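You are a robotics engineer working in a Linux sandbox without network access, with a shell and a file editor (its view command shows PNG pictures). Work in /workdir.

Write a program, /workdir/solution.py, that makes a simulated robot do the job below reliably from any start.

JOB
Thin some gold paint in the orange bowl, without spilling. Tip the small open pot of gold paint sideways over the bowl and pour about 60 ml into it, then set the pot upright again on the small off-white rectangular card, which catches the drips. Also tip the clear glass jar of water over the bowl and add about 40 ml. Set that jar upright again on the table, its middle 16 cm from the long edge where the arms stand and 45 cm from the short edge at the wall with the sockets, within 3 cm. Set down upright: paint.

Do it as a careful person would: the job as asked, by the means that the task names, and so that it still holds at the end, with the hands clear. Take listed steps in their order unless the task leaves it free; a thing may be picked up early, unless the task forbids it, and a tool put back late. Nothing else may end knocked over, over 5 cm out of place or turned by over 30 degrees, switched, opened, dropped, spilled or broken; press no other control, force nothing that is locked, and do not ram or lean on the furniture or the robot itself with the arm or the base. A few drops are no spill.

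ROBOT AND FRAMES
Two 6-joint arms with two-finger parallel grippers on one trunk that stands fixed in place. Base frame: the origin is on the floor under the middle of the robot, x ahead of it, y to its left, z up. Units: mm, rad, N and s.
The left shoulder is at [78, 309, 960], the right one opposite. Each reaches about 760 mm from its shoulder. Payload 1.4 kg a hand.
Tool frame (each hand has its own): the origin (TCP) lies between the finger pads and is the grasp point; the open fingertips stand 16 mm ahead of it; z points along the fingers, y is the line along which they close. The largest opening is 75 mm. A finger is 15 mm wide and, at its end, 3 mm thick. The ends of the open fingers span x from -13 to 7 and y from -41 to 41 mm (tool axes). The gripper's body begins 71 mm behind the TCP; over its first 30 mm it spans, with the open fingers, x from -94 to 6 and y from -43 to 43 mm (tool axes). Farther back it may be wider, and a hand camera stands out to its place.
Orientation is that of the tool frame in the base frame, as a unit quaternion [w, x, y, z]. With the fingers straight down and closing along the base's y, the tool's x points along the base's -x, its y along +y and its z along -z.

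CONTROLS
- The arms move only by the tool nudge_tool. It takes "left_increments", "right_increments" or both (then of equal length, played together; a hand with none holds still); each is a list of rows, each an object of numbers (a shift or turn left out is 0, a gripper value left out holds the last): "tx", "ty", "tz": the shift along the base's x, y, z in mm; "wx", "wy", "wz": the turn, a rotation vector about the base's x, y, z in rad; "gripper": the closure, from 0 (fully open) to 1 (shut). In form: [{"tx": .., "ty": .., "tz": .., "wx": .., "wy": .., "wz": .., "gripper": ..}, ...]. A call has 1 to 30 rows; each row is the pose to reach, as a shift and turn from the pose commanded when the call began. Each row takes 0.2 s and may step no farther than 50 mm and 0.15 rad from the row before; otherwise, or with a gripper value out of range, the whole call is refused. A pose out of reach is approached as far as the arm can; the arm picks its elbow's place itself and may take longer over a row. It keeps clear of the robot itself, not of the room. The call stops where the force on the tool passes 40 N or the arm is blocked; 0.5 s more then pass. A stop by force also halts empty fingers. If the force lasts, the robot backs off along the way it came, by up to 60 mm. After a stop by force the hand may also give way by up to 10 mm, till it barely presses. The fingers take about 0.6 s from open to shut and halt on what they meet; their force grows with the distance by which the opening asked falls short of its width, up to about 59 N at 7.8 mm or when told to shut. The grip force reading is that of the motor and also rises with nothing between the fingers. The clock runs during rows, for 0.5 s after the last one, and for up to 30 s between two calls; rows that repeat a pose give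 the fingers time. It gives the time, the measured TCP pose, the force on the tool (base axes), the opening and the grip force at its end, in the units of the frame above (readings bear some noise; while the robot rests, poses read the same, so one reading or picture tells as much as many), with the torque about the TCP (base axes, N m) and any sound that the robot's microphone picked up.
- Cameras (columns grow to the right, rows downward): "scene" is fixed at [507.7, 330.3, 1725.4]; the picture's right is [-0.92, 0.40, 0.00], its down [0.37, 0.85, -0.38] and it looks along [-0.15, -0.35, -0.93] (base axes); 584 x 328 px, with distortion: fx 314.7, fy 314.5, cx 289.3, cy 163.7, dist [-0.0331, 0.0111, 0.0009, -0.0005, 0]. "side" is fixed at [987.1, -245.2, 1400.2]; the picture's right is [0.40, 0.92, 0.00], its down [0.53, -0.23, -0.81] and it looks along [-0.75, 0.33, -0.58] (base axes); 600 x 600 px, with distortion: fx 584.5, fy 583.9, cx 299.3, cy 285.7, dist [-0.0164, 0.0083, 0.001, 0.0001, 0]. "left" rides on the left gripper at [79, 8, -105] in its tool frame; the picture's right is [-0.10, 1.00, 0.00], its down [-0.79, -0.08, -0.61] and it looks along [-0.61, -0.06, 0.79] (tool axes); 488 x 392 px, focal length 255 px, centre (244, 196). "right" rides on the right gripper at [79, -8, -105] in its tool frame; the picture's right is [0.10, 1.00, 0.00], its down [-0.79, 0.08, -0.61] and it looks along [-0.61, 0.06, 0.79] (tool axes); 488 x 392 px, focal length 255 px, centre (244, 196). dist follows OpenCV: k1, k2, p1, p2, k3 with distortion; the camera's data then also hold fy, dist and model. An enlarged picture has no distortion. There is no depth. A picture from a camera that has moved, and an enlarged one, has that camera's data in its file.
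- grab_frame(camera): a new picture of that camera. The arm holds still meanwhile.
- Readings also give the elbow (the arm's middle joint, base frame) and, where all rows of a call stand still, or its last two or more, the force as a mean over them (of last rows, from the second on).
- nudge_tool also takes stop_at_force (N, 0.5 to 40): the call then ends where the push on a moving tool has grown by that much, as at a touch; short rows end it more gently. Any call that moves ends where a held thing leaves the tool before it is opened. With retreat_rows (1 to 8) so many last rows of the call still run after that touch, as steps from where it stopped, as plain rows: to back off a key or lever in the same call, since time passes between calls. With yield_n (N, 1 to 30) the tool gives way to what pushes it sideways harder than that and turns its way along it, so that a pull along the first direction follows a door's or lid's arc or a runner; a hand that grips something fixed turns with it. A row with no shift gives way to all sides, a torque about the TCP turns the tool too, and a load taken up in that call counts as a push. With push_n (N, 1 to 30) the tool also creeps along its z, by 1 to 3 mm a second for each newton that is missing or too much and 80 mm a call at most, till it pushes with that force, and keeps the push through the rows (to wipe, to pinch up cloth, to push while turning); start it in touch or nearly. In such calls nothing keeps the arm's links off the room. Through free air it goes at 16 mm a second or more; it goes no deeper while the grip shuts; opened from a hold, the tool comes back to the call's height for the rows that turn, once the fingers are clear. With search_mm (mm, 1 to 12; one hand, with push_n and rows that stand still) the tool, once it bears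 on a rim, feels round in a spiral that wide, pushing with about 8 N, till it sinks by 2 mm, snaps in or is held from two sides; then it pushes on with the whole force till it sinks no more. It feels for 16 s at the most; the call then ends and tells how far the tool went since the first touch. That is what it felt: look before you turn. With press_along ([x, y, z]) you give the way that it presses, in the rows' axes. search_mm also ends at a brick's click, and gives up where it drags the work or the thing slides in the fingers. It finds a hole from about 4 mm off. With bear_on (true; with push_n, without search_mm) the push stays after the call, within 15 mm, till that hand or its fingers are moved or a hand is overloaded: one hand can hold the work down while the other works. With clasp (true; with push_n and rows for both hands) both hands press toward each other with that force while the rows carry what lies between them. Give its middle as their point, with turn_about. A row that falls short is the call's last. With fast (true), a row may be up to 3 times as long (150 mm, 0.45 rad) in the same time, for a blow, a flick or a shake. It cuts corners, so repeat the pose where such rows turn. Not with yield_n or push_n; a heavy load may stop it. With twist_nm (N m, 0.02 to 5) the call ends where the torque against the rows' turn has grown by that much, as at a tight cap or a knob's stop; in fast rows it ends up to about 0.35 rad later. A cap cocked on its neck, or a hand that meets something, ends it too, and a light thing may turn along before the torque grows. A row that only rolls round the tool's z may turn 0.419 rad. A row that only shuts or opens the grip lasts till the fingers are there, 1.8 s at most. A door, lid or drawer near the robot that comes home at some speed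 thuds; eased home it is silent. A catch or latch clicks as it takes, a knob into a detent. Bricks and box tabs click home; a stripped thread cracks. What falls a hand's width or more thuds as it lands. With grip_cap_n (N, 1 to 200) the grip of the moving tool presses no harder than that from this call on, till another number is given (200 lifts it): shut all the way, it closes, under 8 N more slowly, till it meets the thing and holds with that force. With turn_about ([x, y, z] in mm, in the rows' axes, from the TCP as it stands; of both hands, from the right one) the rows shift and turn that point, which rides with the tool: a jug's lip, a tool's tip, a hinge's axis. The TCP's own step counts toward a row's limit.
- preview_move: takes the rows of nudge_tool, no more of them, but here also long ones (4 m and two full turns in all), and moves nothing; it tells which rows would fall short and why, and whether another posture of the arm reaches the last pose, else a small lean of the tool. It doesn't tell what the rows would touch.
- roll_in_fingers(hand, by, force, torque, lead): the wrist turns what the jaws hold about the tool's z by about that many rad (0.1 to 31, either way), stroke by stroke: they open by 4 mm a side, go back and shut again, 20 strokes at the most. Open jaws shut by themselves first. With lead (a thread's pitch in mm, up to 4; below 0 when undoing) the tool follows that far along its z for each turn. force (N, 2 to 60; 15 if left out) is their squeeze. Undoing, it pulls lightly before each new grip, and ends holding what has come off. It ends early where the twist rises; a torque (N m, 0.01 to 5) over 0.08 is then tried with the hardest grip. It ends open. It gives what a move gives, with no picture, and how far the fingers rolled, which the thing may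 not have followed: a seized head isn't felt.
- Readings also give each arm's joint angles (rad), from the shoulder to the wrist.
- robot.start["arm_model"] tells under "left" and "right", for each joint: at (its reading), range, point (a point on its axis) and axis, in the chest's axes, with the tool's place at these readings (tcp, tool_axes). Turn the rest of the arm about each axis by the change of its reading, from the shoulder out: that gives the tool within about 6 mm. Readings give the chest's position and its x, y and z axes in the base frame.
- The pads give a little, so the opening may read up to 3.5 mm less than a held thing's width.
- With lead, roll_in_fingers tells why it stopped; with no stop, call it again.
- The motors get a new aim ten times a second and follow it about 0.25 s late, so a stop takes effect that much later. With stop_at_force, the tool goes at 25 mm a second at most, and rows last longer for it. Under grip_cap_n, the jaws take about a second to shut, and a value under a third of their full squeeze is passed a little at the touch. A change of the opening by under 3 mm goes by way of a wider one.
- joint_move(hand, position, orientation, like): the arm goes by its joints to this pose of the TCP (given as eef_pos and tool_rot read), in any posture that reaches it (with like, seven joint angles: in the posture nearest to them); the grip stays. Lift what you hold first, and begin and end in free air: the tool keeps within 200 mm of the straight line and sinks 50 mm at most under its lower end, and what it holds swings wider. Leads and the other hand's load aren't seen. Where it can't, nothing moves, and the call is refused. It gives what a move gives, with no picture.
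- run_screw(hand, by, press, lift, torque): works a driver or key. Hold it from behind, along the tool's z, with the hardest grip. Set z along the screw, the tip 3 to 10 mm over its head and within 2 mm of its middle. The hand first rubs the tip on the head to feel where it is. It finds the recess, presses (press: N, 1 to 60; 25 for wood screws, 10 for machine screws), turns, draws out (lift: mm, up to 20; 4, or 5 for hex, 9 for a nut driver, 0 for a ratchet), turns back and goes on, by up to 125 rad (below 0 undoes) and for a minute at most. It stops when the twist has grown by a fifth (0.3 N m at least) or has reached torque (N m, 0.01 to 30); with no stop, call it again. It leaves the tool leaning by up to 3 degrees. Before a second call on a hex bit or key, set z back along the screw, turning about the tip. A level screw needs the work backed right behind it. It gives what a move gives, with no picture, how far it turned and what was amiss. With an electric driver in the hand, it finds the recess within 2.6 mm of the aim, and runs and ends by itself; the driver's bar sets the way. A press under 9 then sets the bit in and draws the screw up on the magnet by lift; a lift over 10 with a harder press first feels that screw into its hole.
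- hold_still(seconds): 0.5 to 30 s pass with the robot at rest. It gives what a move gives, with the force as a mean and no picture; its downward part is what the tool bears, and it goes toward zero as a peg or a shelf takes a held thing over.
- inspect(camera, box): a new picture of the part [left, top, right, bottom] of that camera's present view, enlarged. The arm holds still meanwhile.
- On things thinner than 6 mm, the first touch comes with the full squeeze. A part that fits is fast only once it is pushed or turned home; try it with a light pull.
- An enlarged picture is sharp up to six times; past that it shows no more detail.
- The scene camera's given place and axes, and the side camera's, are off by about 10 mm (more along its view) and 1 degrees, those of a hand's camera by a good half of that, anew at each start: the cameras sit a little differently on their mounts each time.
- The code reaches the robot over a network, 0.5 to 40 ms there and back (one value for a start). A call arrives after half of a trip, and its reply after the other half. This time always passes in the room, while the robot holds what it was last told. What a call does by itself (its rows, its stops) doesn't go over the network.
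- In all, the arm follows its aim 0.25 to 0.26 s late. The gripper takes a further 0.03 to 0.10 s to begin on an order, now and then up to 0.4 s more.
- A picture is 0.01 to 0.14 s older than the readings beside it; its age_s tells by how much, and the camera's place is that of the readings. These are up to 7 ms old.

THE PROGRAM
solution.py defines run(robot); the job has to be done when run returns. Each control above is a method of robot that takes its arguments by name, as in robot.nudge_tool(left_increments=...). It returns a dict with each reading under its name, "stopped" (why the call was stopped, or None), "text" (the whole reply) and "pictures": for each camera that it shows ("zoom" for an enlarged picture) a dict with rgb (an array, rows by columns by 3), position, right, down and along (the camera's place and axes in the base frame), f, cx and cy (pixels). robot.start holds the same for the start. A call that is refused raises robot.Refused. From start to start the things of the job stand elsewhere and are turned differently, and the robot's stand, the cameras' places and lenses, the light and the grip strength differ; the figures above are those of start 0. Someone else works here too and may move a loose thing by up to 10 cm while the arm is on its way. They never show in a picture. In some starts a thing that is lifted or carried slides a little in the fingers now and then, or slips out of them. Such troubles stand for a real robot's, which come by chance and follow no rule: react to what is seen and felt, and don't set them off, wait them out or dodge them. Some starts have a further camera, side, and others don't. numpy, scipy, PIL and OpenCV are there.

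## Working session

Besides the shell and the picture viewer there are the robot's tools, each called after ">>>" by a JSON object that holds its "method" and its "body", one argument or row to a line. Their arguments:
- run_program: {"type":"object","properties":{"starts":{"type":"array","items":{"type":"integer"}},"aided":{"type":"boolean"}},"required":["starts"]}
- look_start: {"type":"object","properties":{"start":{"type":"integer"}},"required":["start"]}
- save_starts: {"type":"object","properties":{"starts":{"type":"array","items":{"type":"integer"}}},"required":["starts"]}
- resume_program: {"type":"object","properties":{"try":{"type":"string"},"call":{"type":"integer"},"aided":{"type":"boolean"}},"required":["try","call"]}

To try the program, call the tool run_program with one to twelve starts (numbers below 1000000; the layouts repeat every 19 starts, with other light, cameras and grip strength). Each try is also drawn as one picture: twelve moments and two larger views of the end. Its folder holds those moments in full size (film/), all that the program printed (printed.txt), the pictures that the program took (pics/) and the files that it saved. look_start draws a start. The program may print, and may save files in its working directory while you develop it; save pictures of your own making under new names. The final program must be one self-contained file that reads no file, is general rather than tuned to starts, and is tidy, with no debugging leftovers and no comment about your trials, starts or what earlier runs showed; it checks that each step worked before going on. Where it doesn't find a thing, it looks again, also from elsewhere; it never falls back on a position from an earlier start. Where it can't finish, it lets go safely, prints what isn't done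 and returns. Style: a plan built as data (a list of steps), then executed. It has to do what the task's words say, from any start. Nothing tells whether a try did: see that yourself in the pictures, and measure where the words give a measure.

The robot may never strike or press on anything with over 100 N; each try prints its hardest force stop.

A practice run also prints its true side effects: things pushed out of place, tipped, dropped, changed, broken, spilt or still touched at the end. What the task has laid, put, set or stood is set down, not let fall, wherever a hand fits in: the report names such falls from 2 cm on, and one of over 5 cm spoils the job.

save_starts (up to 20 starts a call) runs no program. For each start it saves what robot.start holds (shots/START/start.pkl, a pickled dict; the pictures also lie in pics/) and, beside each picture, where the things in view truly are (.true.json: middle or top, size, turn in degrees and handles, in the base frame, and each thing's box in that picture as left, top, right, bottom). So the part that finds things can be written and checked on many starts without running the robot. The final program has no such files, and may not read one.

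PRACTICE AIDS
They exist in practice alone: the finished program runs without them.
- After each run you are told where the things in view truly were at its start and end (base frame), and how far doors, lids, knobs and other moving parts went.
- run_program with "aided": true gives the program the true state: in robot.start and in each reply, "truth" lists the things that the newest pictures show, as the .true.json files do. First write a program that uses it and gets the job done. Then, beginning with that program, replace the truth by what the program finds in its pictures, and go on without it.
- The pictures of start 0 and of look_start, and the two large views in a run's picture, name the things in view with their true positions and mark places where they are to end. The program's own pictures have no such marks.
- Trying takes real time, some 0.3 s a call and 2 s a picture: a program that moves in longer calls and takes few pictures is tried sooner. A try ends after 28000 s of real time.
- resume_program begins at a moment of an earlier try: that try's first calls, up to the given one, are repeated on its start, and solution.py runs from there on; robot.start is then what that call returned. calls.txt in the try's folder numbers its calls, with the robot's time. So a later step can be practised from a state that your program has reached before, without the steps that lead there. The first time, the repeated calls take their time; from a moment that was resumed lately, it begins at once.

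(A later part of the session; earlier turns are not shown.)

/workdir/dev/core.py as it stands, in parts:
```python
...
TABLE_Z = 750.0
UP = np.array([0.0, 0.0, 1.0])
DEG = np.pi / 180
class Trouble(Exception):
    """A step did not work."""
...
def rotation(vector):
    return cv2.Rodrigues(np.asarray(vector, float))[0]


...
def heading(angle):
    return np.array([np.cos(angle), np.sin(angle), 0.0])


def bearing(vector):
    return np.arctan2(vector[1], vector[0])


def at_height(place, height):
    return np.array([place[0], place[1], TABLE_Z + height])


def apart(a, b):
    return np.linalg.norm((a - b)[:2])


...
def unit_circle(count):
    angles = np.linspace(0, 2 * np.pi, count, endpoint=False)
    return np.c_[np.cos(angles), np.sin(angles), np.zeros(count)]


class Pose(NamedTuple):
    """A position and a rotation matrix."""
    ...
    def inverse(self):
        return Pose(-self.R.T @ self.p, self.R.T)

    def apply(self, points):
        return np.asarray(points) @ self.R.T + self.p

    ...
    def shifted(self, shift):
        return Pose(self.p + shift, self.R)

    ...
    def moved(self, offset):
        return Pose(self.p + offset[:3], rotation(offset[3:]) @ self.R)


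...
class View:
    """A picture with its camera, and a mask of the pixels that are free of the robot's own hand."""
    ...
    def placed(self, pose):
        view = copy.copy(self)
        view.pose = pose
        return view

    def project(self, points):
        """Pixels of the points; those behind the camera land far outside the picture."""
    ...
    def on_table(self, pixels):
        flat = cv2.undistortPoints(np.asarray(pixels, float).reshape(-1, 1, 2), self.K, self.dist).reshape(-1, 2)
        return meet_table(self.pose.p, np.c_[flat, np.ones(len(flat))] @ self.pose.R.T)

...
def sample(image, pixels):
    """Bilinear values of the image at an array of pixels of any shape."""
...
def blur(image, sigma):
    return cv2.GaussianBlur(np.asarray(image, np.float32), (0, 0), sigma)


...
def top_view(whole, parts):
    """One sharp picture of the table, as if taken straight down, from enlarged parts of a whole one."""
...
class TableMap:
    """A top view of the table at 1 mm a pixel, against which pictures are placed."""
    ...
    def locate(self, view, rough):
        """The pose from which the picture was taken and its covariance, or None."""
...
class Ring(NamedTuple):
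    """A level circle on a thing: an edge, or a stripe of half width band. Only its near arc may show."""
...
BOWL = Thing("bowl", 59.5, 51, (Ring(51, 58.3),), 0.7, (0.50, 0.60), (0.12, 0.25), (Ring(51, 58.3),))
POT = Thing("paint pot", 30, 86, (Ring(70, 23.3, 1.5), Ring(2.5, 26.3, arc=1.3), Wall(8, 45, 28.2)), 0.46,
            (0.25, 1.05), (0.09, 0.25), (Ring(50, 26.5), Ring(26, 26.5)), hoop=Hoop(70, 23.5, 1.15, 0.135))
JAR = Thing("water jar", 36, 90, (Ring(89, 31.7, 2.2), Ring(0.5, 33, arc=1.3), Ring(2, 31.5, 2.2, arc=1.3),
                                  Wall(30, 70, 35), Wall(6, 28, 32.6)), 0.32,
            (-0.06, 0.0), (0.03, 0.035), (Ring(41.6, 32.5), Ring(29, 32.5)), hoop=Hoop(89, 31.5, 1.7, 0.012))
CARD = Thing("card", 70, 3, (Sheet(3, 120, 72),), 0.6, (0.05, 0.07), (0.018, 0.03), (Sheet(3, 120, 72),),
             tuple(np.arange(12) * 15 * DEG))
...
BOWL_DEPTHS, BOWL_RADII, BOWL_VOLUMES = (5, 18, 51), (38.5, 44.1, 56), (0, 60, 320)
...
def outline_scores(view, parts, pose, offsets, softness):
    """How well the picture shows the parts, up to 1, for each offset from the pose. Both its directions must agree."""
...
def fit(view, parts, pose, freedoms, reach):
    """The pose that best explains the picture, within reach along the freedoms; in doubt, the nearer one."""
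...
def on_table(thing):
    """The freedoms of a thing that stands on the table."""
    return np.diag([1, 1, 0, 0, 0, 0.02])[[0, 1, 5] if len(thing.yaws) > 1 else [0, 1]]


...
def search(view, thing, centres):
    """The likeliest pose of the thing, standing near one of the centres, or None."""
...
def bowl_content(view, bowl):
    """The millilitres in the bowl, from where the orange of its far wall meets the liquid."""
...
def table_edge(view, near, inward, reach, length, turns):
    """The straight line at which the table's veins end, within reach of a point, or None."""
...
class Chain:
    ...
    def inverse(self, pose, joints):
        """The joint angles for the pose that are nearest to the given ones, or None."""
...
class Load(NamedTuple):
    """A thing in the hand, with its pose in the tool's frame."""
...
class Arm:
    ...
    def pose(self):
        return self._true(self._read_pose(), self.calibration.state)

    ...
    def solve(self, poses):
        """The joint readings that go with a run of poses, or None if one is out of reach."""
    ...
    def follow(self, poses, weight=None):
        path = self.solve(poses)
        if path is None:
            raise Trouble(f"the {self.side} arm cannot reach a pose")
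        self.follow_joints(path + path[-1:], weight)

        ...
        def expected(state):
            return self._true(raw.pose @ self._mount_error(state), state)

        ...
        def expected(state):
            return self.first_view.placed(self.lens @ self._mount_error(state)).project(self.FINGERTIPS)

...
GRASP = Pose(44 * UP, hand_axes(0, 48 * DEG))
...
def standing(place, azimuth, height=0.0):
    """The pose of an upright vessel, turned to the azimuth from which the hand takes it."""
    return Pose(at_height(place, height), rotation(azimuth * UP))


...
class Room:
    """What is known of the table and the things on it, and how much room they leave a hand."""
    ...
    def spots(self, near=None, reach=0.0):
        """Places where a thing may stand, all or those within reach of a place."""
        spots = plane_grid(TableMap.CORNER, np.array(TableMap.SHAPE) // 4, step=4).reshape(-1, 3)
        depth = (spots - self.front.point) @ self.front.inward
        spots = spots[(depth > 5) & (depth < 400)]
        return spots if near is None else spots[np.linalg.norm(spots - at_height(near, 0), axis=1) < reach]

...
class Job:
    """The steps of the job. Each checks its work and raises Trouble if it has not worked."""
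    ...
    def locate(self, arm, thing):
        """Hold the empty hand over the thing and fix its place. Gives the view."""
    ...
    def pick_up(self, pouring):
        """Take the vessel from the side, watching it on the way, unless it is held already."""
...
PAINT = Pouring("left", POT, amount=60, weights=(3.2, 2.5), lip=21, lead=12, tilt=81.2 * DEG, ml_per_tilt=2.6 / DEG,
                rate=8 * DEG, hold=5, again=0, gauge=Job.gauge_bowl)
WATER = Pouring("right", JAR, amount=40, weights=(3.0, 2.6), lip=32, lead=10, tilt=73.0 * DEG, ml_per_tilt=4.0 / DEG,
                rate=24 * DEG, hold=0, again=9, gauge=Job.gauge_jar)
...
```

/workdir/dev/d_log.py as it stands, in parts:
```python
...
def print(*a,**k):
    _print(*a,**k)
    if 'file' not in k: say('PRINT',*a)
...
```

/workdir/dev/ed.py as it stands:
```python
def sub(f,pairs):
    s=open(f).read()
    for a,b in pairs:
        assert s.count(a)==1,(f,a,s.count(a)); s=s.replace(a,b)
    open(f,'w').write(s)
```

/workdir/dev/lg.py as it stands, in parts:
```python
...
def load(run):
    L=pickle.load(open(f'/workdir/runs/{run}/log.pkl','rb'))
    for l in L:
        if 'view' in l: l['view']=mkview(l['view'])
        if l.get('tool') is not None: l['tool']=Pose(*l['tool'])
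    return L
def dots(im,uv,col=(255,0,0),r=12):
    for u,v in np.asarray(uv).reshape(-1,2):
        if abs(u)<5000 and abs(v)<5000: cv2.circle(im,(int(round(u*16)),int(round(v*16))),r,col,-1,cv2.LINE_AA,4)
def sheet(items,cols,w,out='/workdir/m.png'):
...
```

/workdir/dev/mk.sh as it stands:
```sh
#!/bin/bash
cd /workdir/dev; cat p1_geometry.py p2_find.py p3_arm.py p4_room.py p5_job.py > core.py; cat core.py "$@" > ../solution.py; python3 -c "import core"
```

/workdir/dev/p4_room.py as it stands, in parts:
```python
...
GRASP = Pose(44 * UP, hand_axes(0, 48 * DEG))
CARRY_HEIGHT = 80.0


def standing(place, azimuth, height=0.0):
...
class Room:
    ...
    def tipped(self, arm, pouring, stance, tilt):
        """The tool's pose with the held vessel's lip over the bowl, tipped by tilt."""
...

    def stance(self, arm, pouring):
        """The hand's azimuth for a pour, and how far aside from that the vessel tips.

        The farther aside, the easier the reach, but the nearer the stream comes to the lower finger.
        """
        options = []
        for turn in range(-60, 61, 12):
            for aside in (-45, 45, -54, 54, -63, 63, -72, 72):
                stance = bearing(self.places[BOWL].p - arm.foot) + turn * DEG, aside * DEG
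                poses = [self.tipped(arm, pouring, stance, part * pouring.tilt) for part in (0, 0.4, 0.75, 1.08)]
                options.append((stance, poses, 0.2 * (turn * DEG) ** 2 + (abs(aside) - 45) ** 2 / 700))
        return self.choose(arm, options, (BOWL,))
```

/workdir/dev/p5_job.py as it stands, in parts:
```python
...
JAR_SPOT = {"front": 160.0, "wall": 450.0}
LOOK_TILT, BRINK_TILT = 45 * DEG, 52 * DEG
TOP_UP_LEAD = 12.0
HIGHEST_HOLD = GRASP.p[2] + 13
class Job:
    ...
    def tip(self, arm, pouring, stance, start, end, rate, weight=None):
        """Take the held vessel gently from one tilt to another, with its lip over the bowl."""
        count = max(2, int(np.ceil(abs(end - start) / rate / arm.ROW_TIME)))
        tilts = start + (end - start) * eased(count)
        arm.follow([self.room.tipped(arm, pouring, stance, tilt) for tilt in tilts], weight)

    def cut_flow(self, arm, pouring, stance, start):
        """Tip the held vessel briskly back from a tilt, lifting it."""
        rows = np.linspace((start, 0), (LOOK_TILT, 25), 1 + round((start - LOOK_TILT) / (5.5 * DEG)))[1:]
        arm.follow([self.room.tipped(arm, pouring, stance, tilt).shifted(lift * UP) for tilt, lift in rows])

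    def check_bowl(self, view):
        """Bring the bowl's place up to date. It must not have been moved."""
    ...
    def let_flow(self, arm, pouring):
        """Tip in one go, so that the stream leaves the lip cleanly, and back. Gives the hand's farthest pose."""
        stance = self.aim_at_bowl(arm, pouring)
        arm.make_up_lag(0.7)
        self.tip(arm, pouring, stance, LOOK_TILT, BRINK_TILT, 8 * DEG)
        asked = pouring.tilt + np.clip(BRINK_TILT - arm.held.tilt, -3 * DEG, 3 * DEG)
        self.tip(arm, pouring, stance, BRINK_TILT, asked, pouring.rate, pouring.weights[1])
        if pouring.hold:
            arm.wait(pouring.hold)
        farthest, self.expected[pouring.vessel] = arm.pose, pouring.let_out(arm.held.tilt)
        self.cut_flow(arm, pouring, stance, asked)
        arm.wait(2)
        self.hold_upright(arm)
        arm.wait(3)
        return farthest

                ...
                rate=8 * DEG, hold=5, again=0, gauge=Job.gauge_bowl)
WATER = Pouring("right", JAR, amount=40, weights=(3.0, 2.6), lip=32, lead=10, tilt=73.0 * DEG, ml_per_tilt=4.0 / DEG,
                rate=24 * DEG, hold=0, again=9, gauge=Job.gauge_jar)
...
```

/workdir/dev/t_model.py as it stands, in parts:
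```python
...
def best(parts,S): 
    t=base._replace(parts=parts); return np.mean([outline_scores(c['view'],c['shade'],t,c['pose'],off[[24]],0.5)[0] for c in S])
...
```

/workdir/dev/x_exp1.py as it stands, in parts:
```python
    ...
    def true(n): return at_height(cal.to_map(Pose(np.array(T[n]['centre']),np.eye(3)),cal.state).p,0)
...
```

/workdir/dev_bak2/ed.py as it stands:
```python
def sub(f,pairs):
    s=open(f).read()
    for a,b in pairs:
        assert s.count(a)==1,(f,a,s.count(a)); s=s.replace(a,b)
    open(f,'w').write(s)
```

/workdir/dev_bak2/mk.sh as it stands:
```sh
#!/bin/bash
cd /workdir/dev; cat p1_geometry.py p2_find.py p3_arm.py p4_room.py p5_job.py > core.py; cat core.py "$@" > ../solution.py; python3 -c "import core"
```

```bash
cd /workdir/dev; cat > t_b5.py <<'E'
from lg import *
import json,sys
from scipy.optimize import minimize
def raw(f):
    p=json.load(open(f+'.json')); p['rgb']=cv2.imread(f+'.png')[...,::-1].copy(); return View(p)
def place(v,xy):
    "turn and shift the camera till the bowl's rim and foot fit"
    b=standing(np.r_[xy,TABLE_Z],0)
    parts=(Ring(51,58.3),)
    r=fit(v,parts,b,np.eye(6)[:3],24); p=r.pose
    for soft in (1.0,0.5):
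        rng=np.random.default_rng(0); best=np.zeros(6)
        for s in (1,0.6,0.3,0.15,0.07):
            g=best+s*rng.normal(size=(4000,6))*[3,3,3,0.04,0.04,0]; g[0]=best
            sc=outline_scores(v,parts,p,g,soft); best=g[sc.argmax()]
        piv=p.apply(51*UP); T=rotation(best[3:]); p=Pose(piv+best[:3]+T@(p.p-piv),T@p.R)
    return v.placed(b@p.inverse()@v.pose),b,sc.max()
if __name__=='__main__':
    it=[]
    for n in sys.argv[4:]:
        v,b,s=place(raw(f'../runs/{sys.argv[1]}/pics/{n}'),[float(sys.argv[2]),float(sys.argv[3])])
        c=bowl_content(v,b); h=np.interp(c,BOWL_VOLUMES,BOWL_DEPTHS); print(n,round(s,2),round(c,1))
        im=cv2.resize(v.rgb,None,fx=3,fy=3,interpolation=cv2.INTER_CUBIC)
        for z,r,col in ((51,58.3,(0,0,255)),(h,np.interp(h,BOWL_DEPTHS,BOWL_RADII),(0,255,0))): dots(im,(v.project(b.p+z*UP+r*unit_circle(40))+0.5)*3-0.5,col,20)
        u,w=(3*v.project(b.p+35*UP)).astype(int); it.append((f'{n} {c:.0f}',im[max(w-220,0):max(w-220,0)+440,max(u-320,0):max(u-320,0)+640].copy()))
    sheet(it,3,640)
E
python3 t_b5.py 040_start165 421 -65 066_left 084_left 101_left
```

```text
066_left 0.97 63.9
084_left 0.9 46.2
101_left 0.88 50.8
```

View /workdir/m.png

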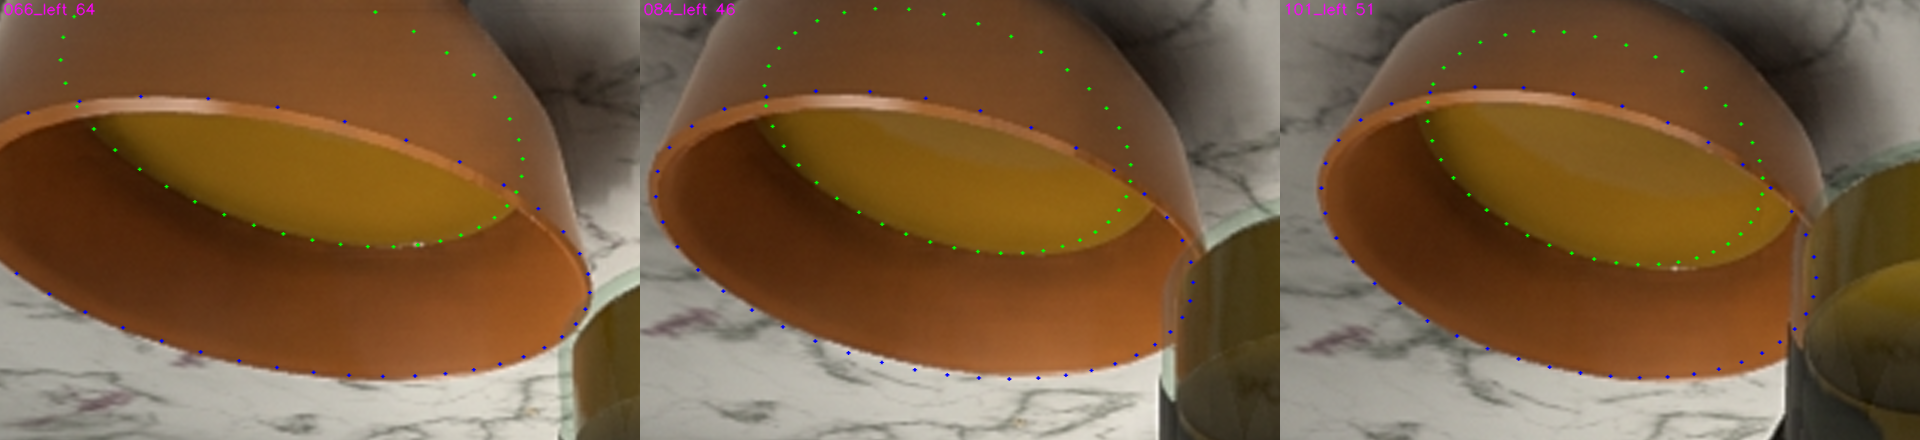

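```bash
cd /workdir/dev; cat > t_b6.py <<'E'
from lg import *
import json,sys,glob
from t_b5 import raw
from scipy.optimize import least_squares
def joint(v,b,h):
    "two coaxial circles: rim and liquid edge"
    sh=blur(np.log(v.rgb+6.0),0.6); red=sh[...,0]-sh[...,1]; warm=sh[...,0]-sh[...,2]
    e=bearing(b.p-v.pose.p)
    def circ(x,z,r,a):
        P=b.moved(np.r_[x[:3],x[3:5]/60,0]); return v.project(P.apply(z*UP+r*np.c_[np.cos(a),np.sin(a),0*a]))
    def model(x,kind,a): return circ(x,*((51,59.0) if kind==0 else (x[5],np.interp(x[5],BOWL_DEPTHS,BOWL_RADII)) if kind==1 else (51,56.3)),a)
    x=np.r_[0,0,0,0,0,h]; A=[e+np.linspace(-85,85,50)*DEG,e+np.linspace(-80,80,50)*DEG,e+np.pi+np.linspace(-25,25,20)*DEG]
    for R in (7,4,2.5,2.5):
        D=[]
        for kind,a in enumerate(A):
            p=model(x,kind,a); t=model(x,kind,a+0.01)-p; n=t[:,::-1]*[1,-1]; n/=np.linalg.norm(n,axis=1)[:,None]
            c=v.project(b.p+(51 if kind!=1 else x[5])*UP); n*=np.sign(((p-c)*n).sum(1))[:,None]
            s=np.arange(-R,R,0.1); im=[-warm,red,-warm][kind]
            g=sample(im[...,None],p[:,None]+(s[:,None]+0.7)*n[:,None])-sample(im[...,None],p[:,None]+(s[:,None]-0.7)*n[:,None]); g=g.reshape(len(a),-1)
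            ok=g.max(1)>[0.3,0.04,0.15][kind]; D.append((kind,a[ok],(p+s[g.argmax(1)][:,None]*n)[ok],n[ok]))
        x=least_squares(lambda x:np.concatenate([((model(x,k,a)-q)*n).sum(1) for k,a,q,n in D]),x,loss='cauchy',f_scale=0.3).x
    return x,[model(x,k,a) for k,a in enumerate(A)]
d=f'../runs/{sys.argv[1]}/pics/'
top=top_view(raw(d+'004_scene'),[raw(d+'%03d_zoom'%i) for i in range(5,14)]); T=TableMap(top)
lean=T.lean([raw(d+'000_left'),raw(d+'000_right')]); top=top.placed(top.pose.moved(lean)); T=TableMap(top)
room=Room(); room.front=table_edge(top, at_height((380, -100), 0), heading(0), 190, 900, np.arange(-12, 12.1, 0.5) * DEG)
b=search(top,BOWL,room.spots()); it=[]
for n in sys.argv[2:]:
    v=raw(d+n); v.free[170:]=False; v.free[75:,180:320]=False
    for rough in (True,False,False):
        r=T.locate(v,rough)
        if r is not None: v=v.placed(r[0])
    v.free[:]=True; v.free[75:,188:320]=False
    bb=fit(v,BOWL.parts,b,on_table(BOWL),21); c=bowl_content(v,bb.pose); x,P=joint(v,bb.pose,np.interp(c,BOWL_VOLUMES,BOWL_DEPTHS))
    print(n,r is not None,round(bb.score,2),'gauge %.1f joint %.1f'%(c,np.interp(x[5],BOWL_DEPTHS,BOWL_VOLUMES)),x.round(1))
    im=cv2.resize(v.rgb,None,fx=3,fy=3,interpolation=cv2.INTER_CUBIC)
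    for p in P: dots(im,(p+0.5)*3-0.5,(0,0,255),16)
    u,w=(3*v.project(bb.pose.p+35*UP)).astype(int); it.append((n,im[max(w-220,0):max(w-220,0)+440,max(u-320,0):max(u-320,0)+640].copy()))
sheet(it,3,640)
E
python3 t_b6.py 040_start165 066_left 084_left 101_left
```

```text
066_left True 0.94 gauge 57.7 joint 62.4 [-2.   4.5  1.8  0.   0.2 18.3]
084_left True 0.97 gauge 57.7 joint 70.6 [-7.4  8.9  4.9  0.7  1.2 19.3]
101_left True 0.98 gauge 58.8 joint 71.7 [-4.8  7.9  4.3  0.8  0.7 19.5]
```

View /workdir/m.png

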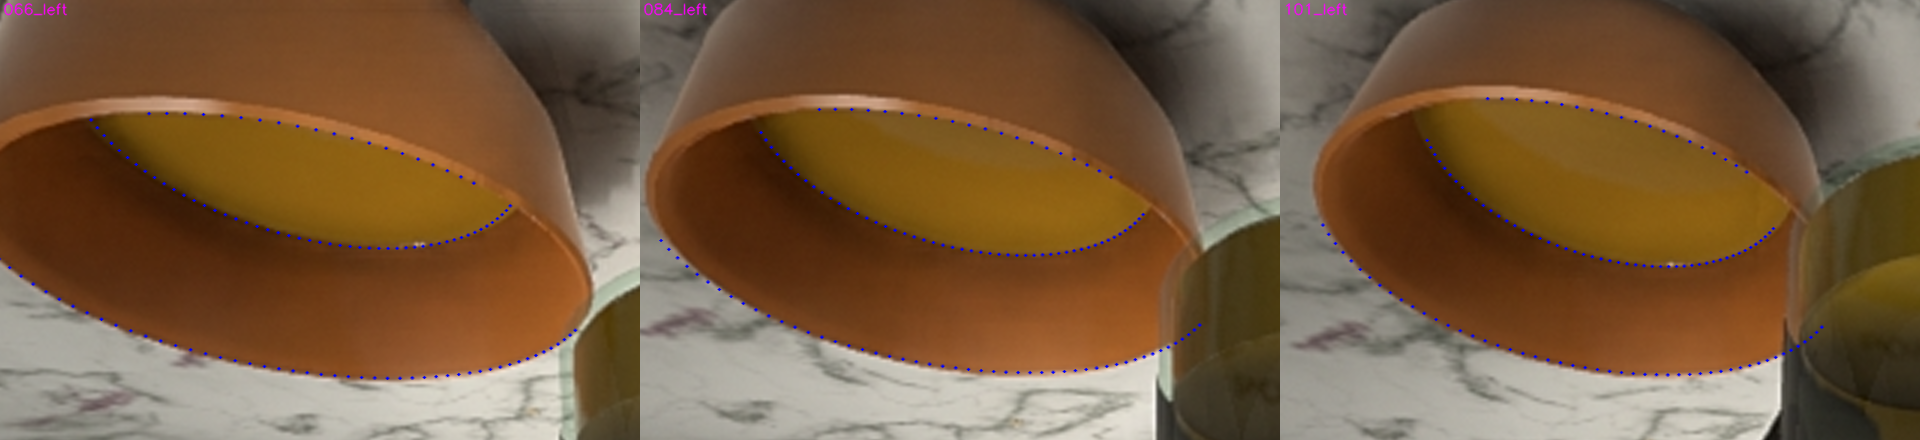

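```bash
cd /workdir/dev; python3 - <<'E'
from ed import sub
sub('p4_room.py',[
('''CARRY_HEIGHT = 80.0
''','''CARRY_HEIGHT = 80.0
LOOK_TILT, BRINK_TILT = 45 * DEG, 52 * DEG
'''),
('''    def stance(self, arm, pouring):
''','''    def cut_off(self, arm, pouring, stance, start):
        """Rows that tip the held vessel briskly back from a tilt, lifting it."""
        rows = np.linspace((start, 0), (LOOK_TILT, 25), 1 + round((start - LOOK_TILT) / (5.5 * DEG)))[1:]
        return [self.tipped(arm, pouring, stance, tilt).shifted(lift * UP) for tilt, lift in rows]

    def stance(self, arm, pouring):
'''),
('''                options.append((stance, poses, 0.2''','''                poses += self.cut_off(arm, pouring, stance, 1.04 * pouring.tilt)
                options.append((stance, poses, 0.2'''),
])
sub('p5_job.py',[
('LOOK_TILT, BRINK_TILT = 45 * DEG, 52 * DEG\n',''),
('''    def cut_flow(self, arm, pouring, stance, start):
        """Tip the held vessel briskly back from a tilt, lifting it."""
        rows = np.linspace((start, 0), (LOOK_TILT, 25), 1 + round((start - LOOK_TILT) / (5.5 * DEG)))[1:]
        arm.follow([self.room.tipped(arm, pouring, stance, tilt).shifted(lift * UP) for tilt, lift in rows])

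''',''),
('''        self.tip(arm, pouring, stance, BRINK_TILT, asked, pouring.rate, pouring.weights[1])
''','''        way_back = self.room.cut_off(arm, pouring, stance, asked)
        if arm.solve(way_back) is None:
            raise Trouble(f"the {arm.side} arm could not tip the {pouring.vessel.name} back")
        self.tip(arm, pouring, stance, BRINK_TILT, asked, pouring.rate, pouring.weights[1])
'''),
('        self.cut_flow(arm, pouring, stance, asked)\n','        arm.follow(way_back)\n'),
('tilt=73.0 * DEG','tilt=72.6 * DEG'),
])
E
./mk.sh; cat t_stance.py | head -50; ls ../runs/0{17,18,19,20,21}_*/log.pkl | wc -l
```

```text
from core import *
import pickle,json,sys
np.set_printoptions(precision=0,suppress=True,linewidth=200)
class R:
    Refused=Exception
    def __init__(s,st): s.start=st
NAMES={'bead bowl':BOWL,'poster paint jar':POT,'rinsing jar':JAR,'cardboard gift tag':CARD}
for s in range(19):
    job=Job(R(pickle.load(open(f'../shots/{s}/start.pkl','rb'))))
    T={t['name']:np.array(t.get('centre',t.get('top')),float) for t in json.load(open(f'../shots/{s}/pics/000_scene.true.json'))['things']}
    room=job.room; out=[]
    for P in (PAINT,WATER):
        room.places={th:standing(T[n],0) for n,th in NAMES.items()}
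        del room.places[P.vessel]
        if P is WATER: room.places[POT]=room.places[CARD]
        arm=job.arms[P.side]; arm.load=Load(P.vessel,GRASP.inverse()); rad=bearing(room.places[BOWL].p-arm.foot)
        for aside in (30,36,42,48,54):
            ok=[]
            for sg in (-1,1):
                for turn in range(-72,73,12):
                    st=(rad+turn*DEG,sg*aside*DEG); poses=[room.tipped(arm,P,st,part*P.tilt) for part in (0,.2,.4,.6,.8,1.08)]
                    path=arm.solve(poses)
                    if path is None: continue
                    c=min(room.clearance(arm,p,j,(CARD,BOWL)) for p,j in zip(poses,path))
                    if c>15: ok.append((abs(turn),sg,turn,round(c)))
            ok.sort(); out.append(f'{P.vessel.name[:5]}{aside} n={len(ok):2d} {ok[0][1:] if ok else None}')
    print(s,' | '.join(out))
26
```

```bash
cd /workdir/dev; cat > t_st2.py <<'E'
from core import *
import pickle,json,sys,time
from multiprocessing import Pool
class R:
    Refused=Exception
    def __init__(s,st): s.start=st
NAMES={'bead bowl':BOWL,'poster paint jar':POT,'rinsing jar':JAR,'cardboard gift tag':CARD}
cut=Room.cut_off
def one(s):
    job=Job(R(pickle.load(open(f'../shots/{s}/start.pkl','rb'))))
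    T={t['name']:np.array(t.get('centre',t.get('top')),float) for t in json.load(open(f'../shots/{s}/pics/000_scene.true.json'))['things']}
    room=job.room; out=[]
    for P in (PAINT,WATER):
      for far in (0,30,60,100):
        room.places={th:standing(T[n],0) for n,th in NAMES.items()}
        del room.places[P.vessel]
        if P is WATER: room.places[POT]=room.places[CARD]
        arm=job.arms[P.side]; arm.load=Load(P.vessel,GRASP.inverse()); rad=bearing(room.places[BOWL].p-arm.foot)
        room.places={BOWL:room.places[BOWL].shifted(far*heading(rad))} if far else room.places
        r=[]
        for c in (lambda *a:[],cut):
            Room.cut_off=c
            try: st=room.stance(arm,P); r.append('%d,%d'%(round((st[0]-rad)/DEG),round(st[1]/DEG)))
            except Trouble: r.append('--')
        out.append((f'd{apart(room.places[BOWL].p,arm.foot):.0f} ' if not far else '')+(r[0] if r[0]==r[1] else '/'.join(r)))
    return f'{s:2d} '+' | '.join(out)
if __name__=='__main__':
    for l in Pool(4).map(one,range(19)): print(l)
E
time python3 t_st2.py
```

```text
 0 d490 -24,-45 | -24,-45 | 24,45 | -36,-45 | d383 0,45 | 12,45 | 12,45 | -12,-45
 1 d599 36,45 | 36,54 | 12,72/-- | -- | d530 -24,-45 | -24,-45 | -36,-45 | -36,-54
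 2 d457 12,45 | -24,-45 | -24,-45 | -36,-45 | d444 12,45 | 12,45 | 12,45 | 24,45
 3 d638 36,54/24,63 | -- | -- | -- | d478 -12,-45 | -12,-45 | -24,-45 | -36,-45
 4 d565 36,45 | 36,45 | -36,-54/36,54 | -- | d464 -12,-45 | -12,-45 | 24,45 | -24,-45
 5 d497 -24,-45 | 24,45 | 36,45 | 36,45 | d462 12,45 | 12,45 | -24,-45 | -24,-45
 6 d570 36,45 | -36,-45 | -36,-54 | -- | d481 -12,-45 | -12,-45 | -24,-45 | 36,45
 7 d487 -24,-45 | -24,-45 | 24,45 | -36,-45 | d358 12,45 | 0,45 | 12,45 | 12,45
 8 d445 -12,-45 | -24,-45 | -24,-45 | -24,-45 | d359 12,45 | 12,45 | 12,45 | 12,45
 9 d528 -24,-45 | -36,-45 | -36,-45 | -36,-54 | d487 12,45 | 24,45 | 24,45 | 36,45
10 d532 -24,-45 | -36,-45 | -36,-45 | -36,-54 | d464 12,45 | 12,45 | -24,-45 | 24,45
11 d552 36,45 | -36,-45 | -48,-45 | 24,63/12,72 | d488 -12,-45 | 24,45 | 24,45 | 36,45
12 d522 24,45 | -36,-45 | -36,-45 | -36,-54/36,54 | d541 -24,-45 | -36,-45 | 36,45 | 24,63
13 d513 24,45 | -24,-45 | 36,45 | 48,45 | d431 12,45 | 12,45 | -12,-45 | -24,-45
14 d467 24,45 | -24,-45 | -24,-45 | -36,-45 | d504 -12,-45 | 24,45 | 24,45 | 36,45
15 d595 36,45 | -36,-54 | -12,-72 | -- | d500 12,45 | -24,-45 | -24,-45 | -36,-45
16 d623 -36,-54/36,54 | 24,63/12,72 | -- | -- | d564 -24,-45 | -36,-45 | -36,-54 | --
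17 d510 24,45 | -24,-45 | 36,45 | -48,-45 | d491 -12,-45 | 24,45 | 24,45 | 36,45
18 d635 36,54 | -- | -- | -- | d608 36,45 | 24,63 | -- | --
real	1m59.228s
user	3m53.544s
sys	0m0.204s
```

```bash
cd /workdir/dev; cat > t_st3.py <<'E'
from t_st2 import *
np.set_printoptions(precision=0,suppress=True,linewidth=200)
for s,st0 in ((3,(36,54)),(16,(-36,-54)),(16,(36,54)),(18,(36,54))):
    job=Job(R(pickle.load(open(f'../shots/{s}/start.pkl','rb'))))
    T={t['name']:np.array(t.get('centre',t.get('top')),float) for t in json.load(open(f'../shots/{s}/pics/000_scene.true.json'))['things']}
    room=job.room; room.places={BOWL:standing(T['bead bowl'],0)}; P=PAINT
    arm=job.arms['left']; arm.load=Load(P.vessel,GRASP.inverse()); rad=bearing(room.places[BOWL].p-arm.foot); st=(rad+st0[0]*DEG,st0[1]*DEG)
    print(s,st0,arm.chain.low/DEG,arm.chain.high/DEG)
    j=arm.joints
    for name,rows in (('there',[room.tipped(arm,P,st,p*P.tilt) for p in (0,.4,.55,.75,.9,1.08)]),('back',room.cut_off(arm,P,st,1.04*P.tilt))):
        for r in rows:
            k=arm.chain.inverse(r,j); print('  ',name,'%.0f'%((r@arm.load.pose).tilt/DEG),r.p,None if k is None else k/DEG); j=j if k is None else k
E
python3 t_st3.py
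```

```text
3 (36, 54) [-148.  -88.    2.  -88.    2. -118.] [173. 118. 175.  88. 178. 118.]
   there 0 [ 508. -155.  875.] [ 51.  70.  28.  43. 120.  32.]
   there 32 [ 494. -169.  878.] [44. 71. 24. 49. 90. 47.]
   there 45 [ 491. -172.  875.] [42. 69. 29. 44. 79. 52.]
   there 61 [ 489. -174.  864.] [38. 70. 36. 36. 64. 59.]
   there 73 [ 490. -173.  863.] [36. 72. 38. 30. 53. 66.]
   there 88 [ 492. -171.  866.] [34. 74. 42. 19. 41. 77.]
   back 79 [ 491. -173.  866.] [35. 73. 39. 27. 48. 70.]
   back 73 [ 490. -173.  870.] [36. 71. 38. 31. 53. 66.]
   back 68 [ 489. -174.  873.] [37. 71. 36. 35. 58. 63.]
   back 62 [ 489. -174.  877.] [38. 70. 33. 38. 63. 60.]
   back 56 [ 490. -174.  885.] [39. 70. 29. 43. 68. 57.]
   back 51 [ 490. -173.  893.] [40. 71. 23. 48. 73. 55.]
   back 45 [ 491. -172.  900.] None
16 (-36, -54) [-148.  -88.    2.  -88.    2. -118.] [173. 118. 175.  88. 178. 118.]
   there 0 [575. -51. 875.] [ 28.  61.  45.  35.  60. -32.]
   there 32 [586. -35. 878.] [ 35.  61.  43.  39.  90. -47.]
   there 45 [589. -31. 875.] [ 38.  61.  45.  36. 101. -52.]
   there 61 [590. -29. 864.] [ 42.  63.  49.  29. 116. -59.]
   there 73 [590. -30. 863.] [ 44.  65.  51.  24. 127. -66.]
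   there 88 [588. -33. 866.] [ 47.  69.  53.  14. 139. -77.]
   back 79 [589. -31. 866.] [ 45.  66.  52.  21. 132. -70.]
   back 73 [590. -30. 870.] [ 44.  65.  50.  25. 127. -66.]
   back 68 [590. -29. 873.] [ 43.  64.  49.  28. 122. -63.]
   back 62 [590. -29. 877.] [ 42.  63.  48.  31. 117. -60.]
   back 56 [590. -30. 885.] [ 41.  62.  45.  35. 112. -57.]
   back 51 [589. -30. 893.] [ 39.  61.  43.  39. 107. -54.]
   back 45 [589. -31. 900.] [ 38.  61.  40.  42. 101. -52.]
16 (36, 54) [-148.  -88.    2.  -88.    2. -118.] [173. 118. 175.  88. 178. 118.]
   there 0 [565. -65. 875.] [ 42.  61.  45.  35. 120.  32.]
   there 32 [554. -81. 878.] [35. 61. 43. 39. 90. 47.]
   there 45 [551. -85. 875.] [32. 61. 46. 36. 79. 52.]
   there 61 [550. -87. 864.] [28. 63. 49. 29. 64. 59.]
   there 73 [550. -86. 863.] [26. 65. 51. 24. 53. 66.]
   there 88 [552. -83. 866.] [24. 69. 53. 14. 41. 77.]
   back 79 [551. -85. 866.] [25. 66. 52. 21. 48. 70.]
   back 73 [550. -86. 870.] [26. 65. 50. 25. 53. 66.]
   back 68 [550. -87. 873.] [27. 64. 49. 28. 58. 63.]
   back 62 [550. -87. 877.] [28. 63. 48. 31. 63. 60.]
   back 56 [550. -86. 885.] [29. 62. 46. 35. 68. 57.]
   back 51 [551. -86. 893.] [31. 61. 43. 39. 73. 54.]
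   back 45 [551. -85. 900.] [32. 61. 40. 42. 79. 52.]
18 (36, 54) [-148.  -88.    2.  -88.    2. -118.] [173. 118. 175.  88. 178. 118.]
   there 0 [599. -36. 875.] [ 38.  68.  33.  41. 120.  32.]
   there 32 [589. -52. 878.] [31. 67. 30. 46. 90. 47.]
   there 45 [587. -56. 875.] [28. 67. 34. 42. 79. 52.]
   there 61 [586. -58. 864.] [25. 68. 39. 34. 64. 59.]
   there 73 [586. -57. 863.] [22. 70. 42. 28. 53. 66.]
   there 88 [588. -54. 866.] [20. 73. 44. 18. 41. 77.]
   back 79 [587. -56. 866.] [21. 71. 42. 25. 48. 70.]
   back 73 [586. -57. 870.] [22. 70. 41. 29. 53. 66.]
   back 68 [586. -58. 873.] [23. 69. 39. 33. 58. 63.]
   back 62 [586. -58. 877.] [24. 68. 37. 37. 63. 60.]
   back 56 [586. -58. 885.] [26. 68. 34. 41. 68. 57.]
   back 51 [587. -57. 893.] [27. 68. 29. 45. 73. 55.]
   back 45 [587. -56. 900.] [28. 70. 23. 50. 79. 52.]
```

```bash
cd /workdir/dev; python3 - <<'E'
from ed import sub
sub('p4_room.py',[
('''        """Rows that tip the held vessel briskly back from a tilt, lifting it."""
        rows = np.linspace((start, 0), (LOOK_TILT, 25), 1 + round((start - LOOK_TILT) / (5.5 * DEG)))[1:]
        return [self.tipped(arm, pouring, stance, tilt).shifted(lift * UP) for tilt, lift in rows]
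''','''        """Rows that tip the held vessel briskly back from a tilt, and lift it without stretching the arm."""
        lift = 25 * UP - 9 * heading(bearing(self.places[BOWL].p - arm.foot))
        rows = np.linspace((start, 0), (LOOK_TILT, 1), 1 + round((start - LOOK_TILT) / (5.5 * DEG)))[1:]
        return [self.tipped(arm, pouring, stance, tilt).shifted(part * lift) for tilt, part in rows]
''')])
E
./mk.sh; python3 t_st2.py | grep -E "/|--"
cat > x_table.py <<'E'

_pour=Job.pour
def pour(self,pouring):
    self.pick_up(pouring); real=self.room.places[BOWL]; other=BOWL._replace(name='real bowl'); self.room.places[other]=real
    d=self.taken_from[JAR]-real.p; d[2]=0
    self.room.places[BOWL]=real.shifted(135*d/np.linalg.norm(d)); Job.check_bowl=lambda *a:None
    _pour(self,pouring); print('expected %.1f before %.1f'%(self.expected[JAR],-self.level_before[JAR]))
PLAN=[PLAN[0],PLAN[7],PLAN[8],('pour',pour,WATER)]
E
./mk.sh x_table.py
```

```text
 1 d599 36,45 | 36,54 | 12,72 | -- | d530 -24,-45 | -24,-45 | -36,-45 | -36,-54
 3 d638 36,54 | -- | -- | -- | d478 -12,-45 | -12,-45 | -24,-45 | -36,-45
 4 d565 36,45 | 36,45 | -36,-54 | -- | d464 -12,-45 | -12,-45 | 24,45 | -24,-45
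 6 d570 36,45 | -36,-45 | -36,-54 | -- | d481 -12,-45 | -12,-45 | -24,-45 | 36,45
15 d595 36,45 | -36,-54 | -12,-72 | -- | d500 12,45 | -24,-45 | -24,-45 | -36,-45
16 d623 -36,-54 | 24,63 | -- | -- | d564 -24,-45 | -36,-45 | -36,-54 | --
18 d635 36,54 | -- | -- | -- | d608 36,45 | 24,63 | -- | --
```

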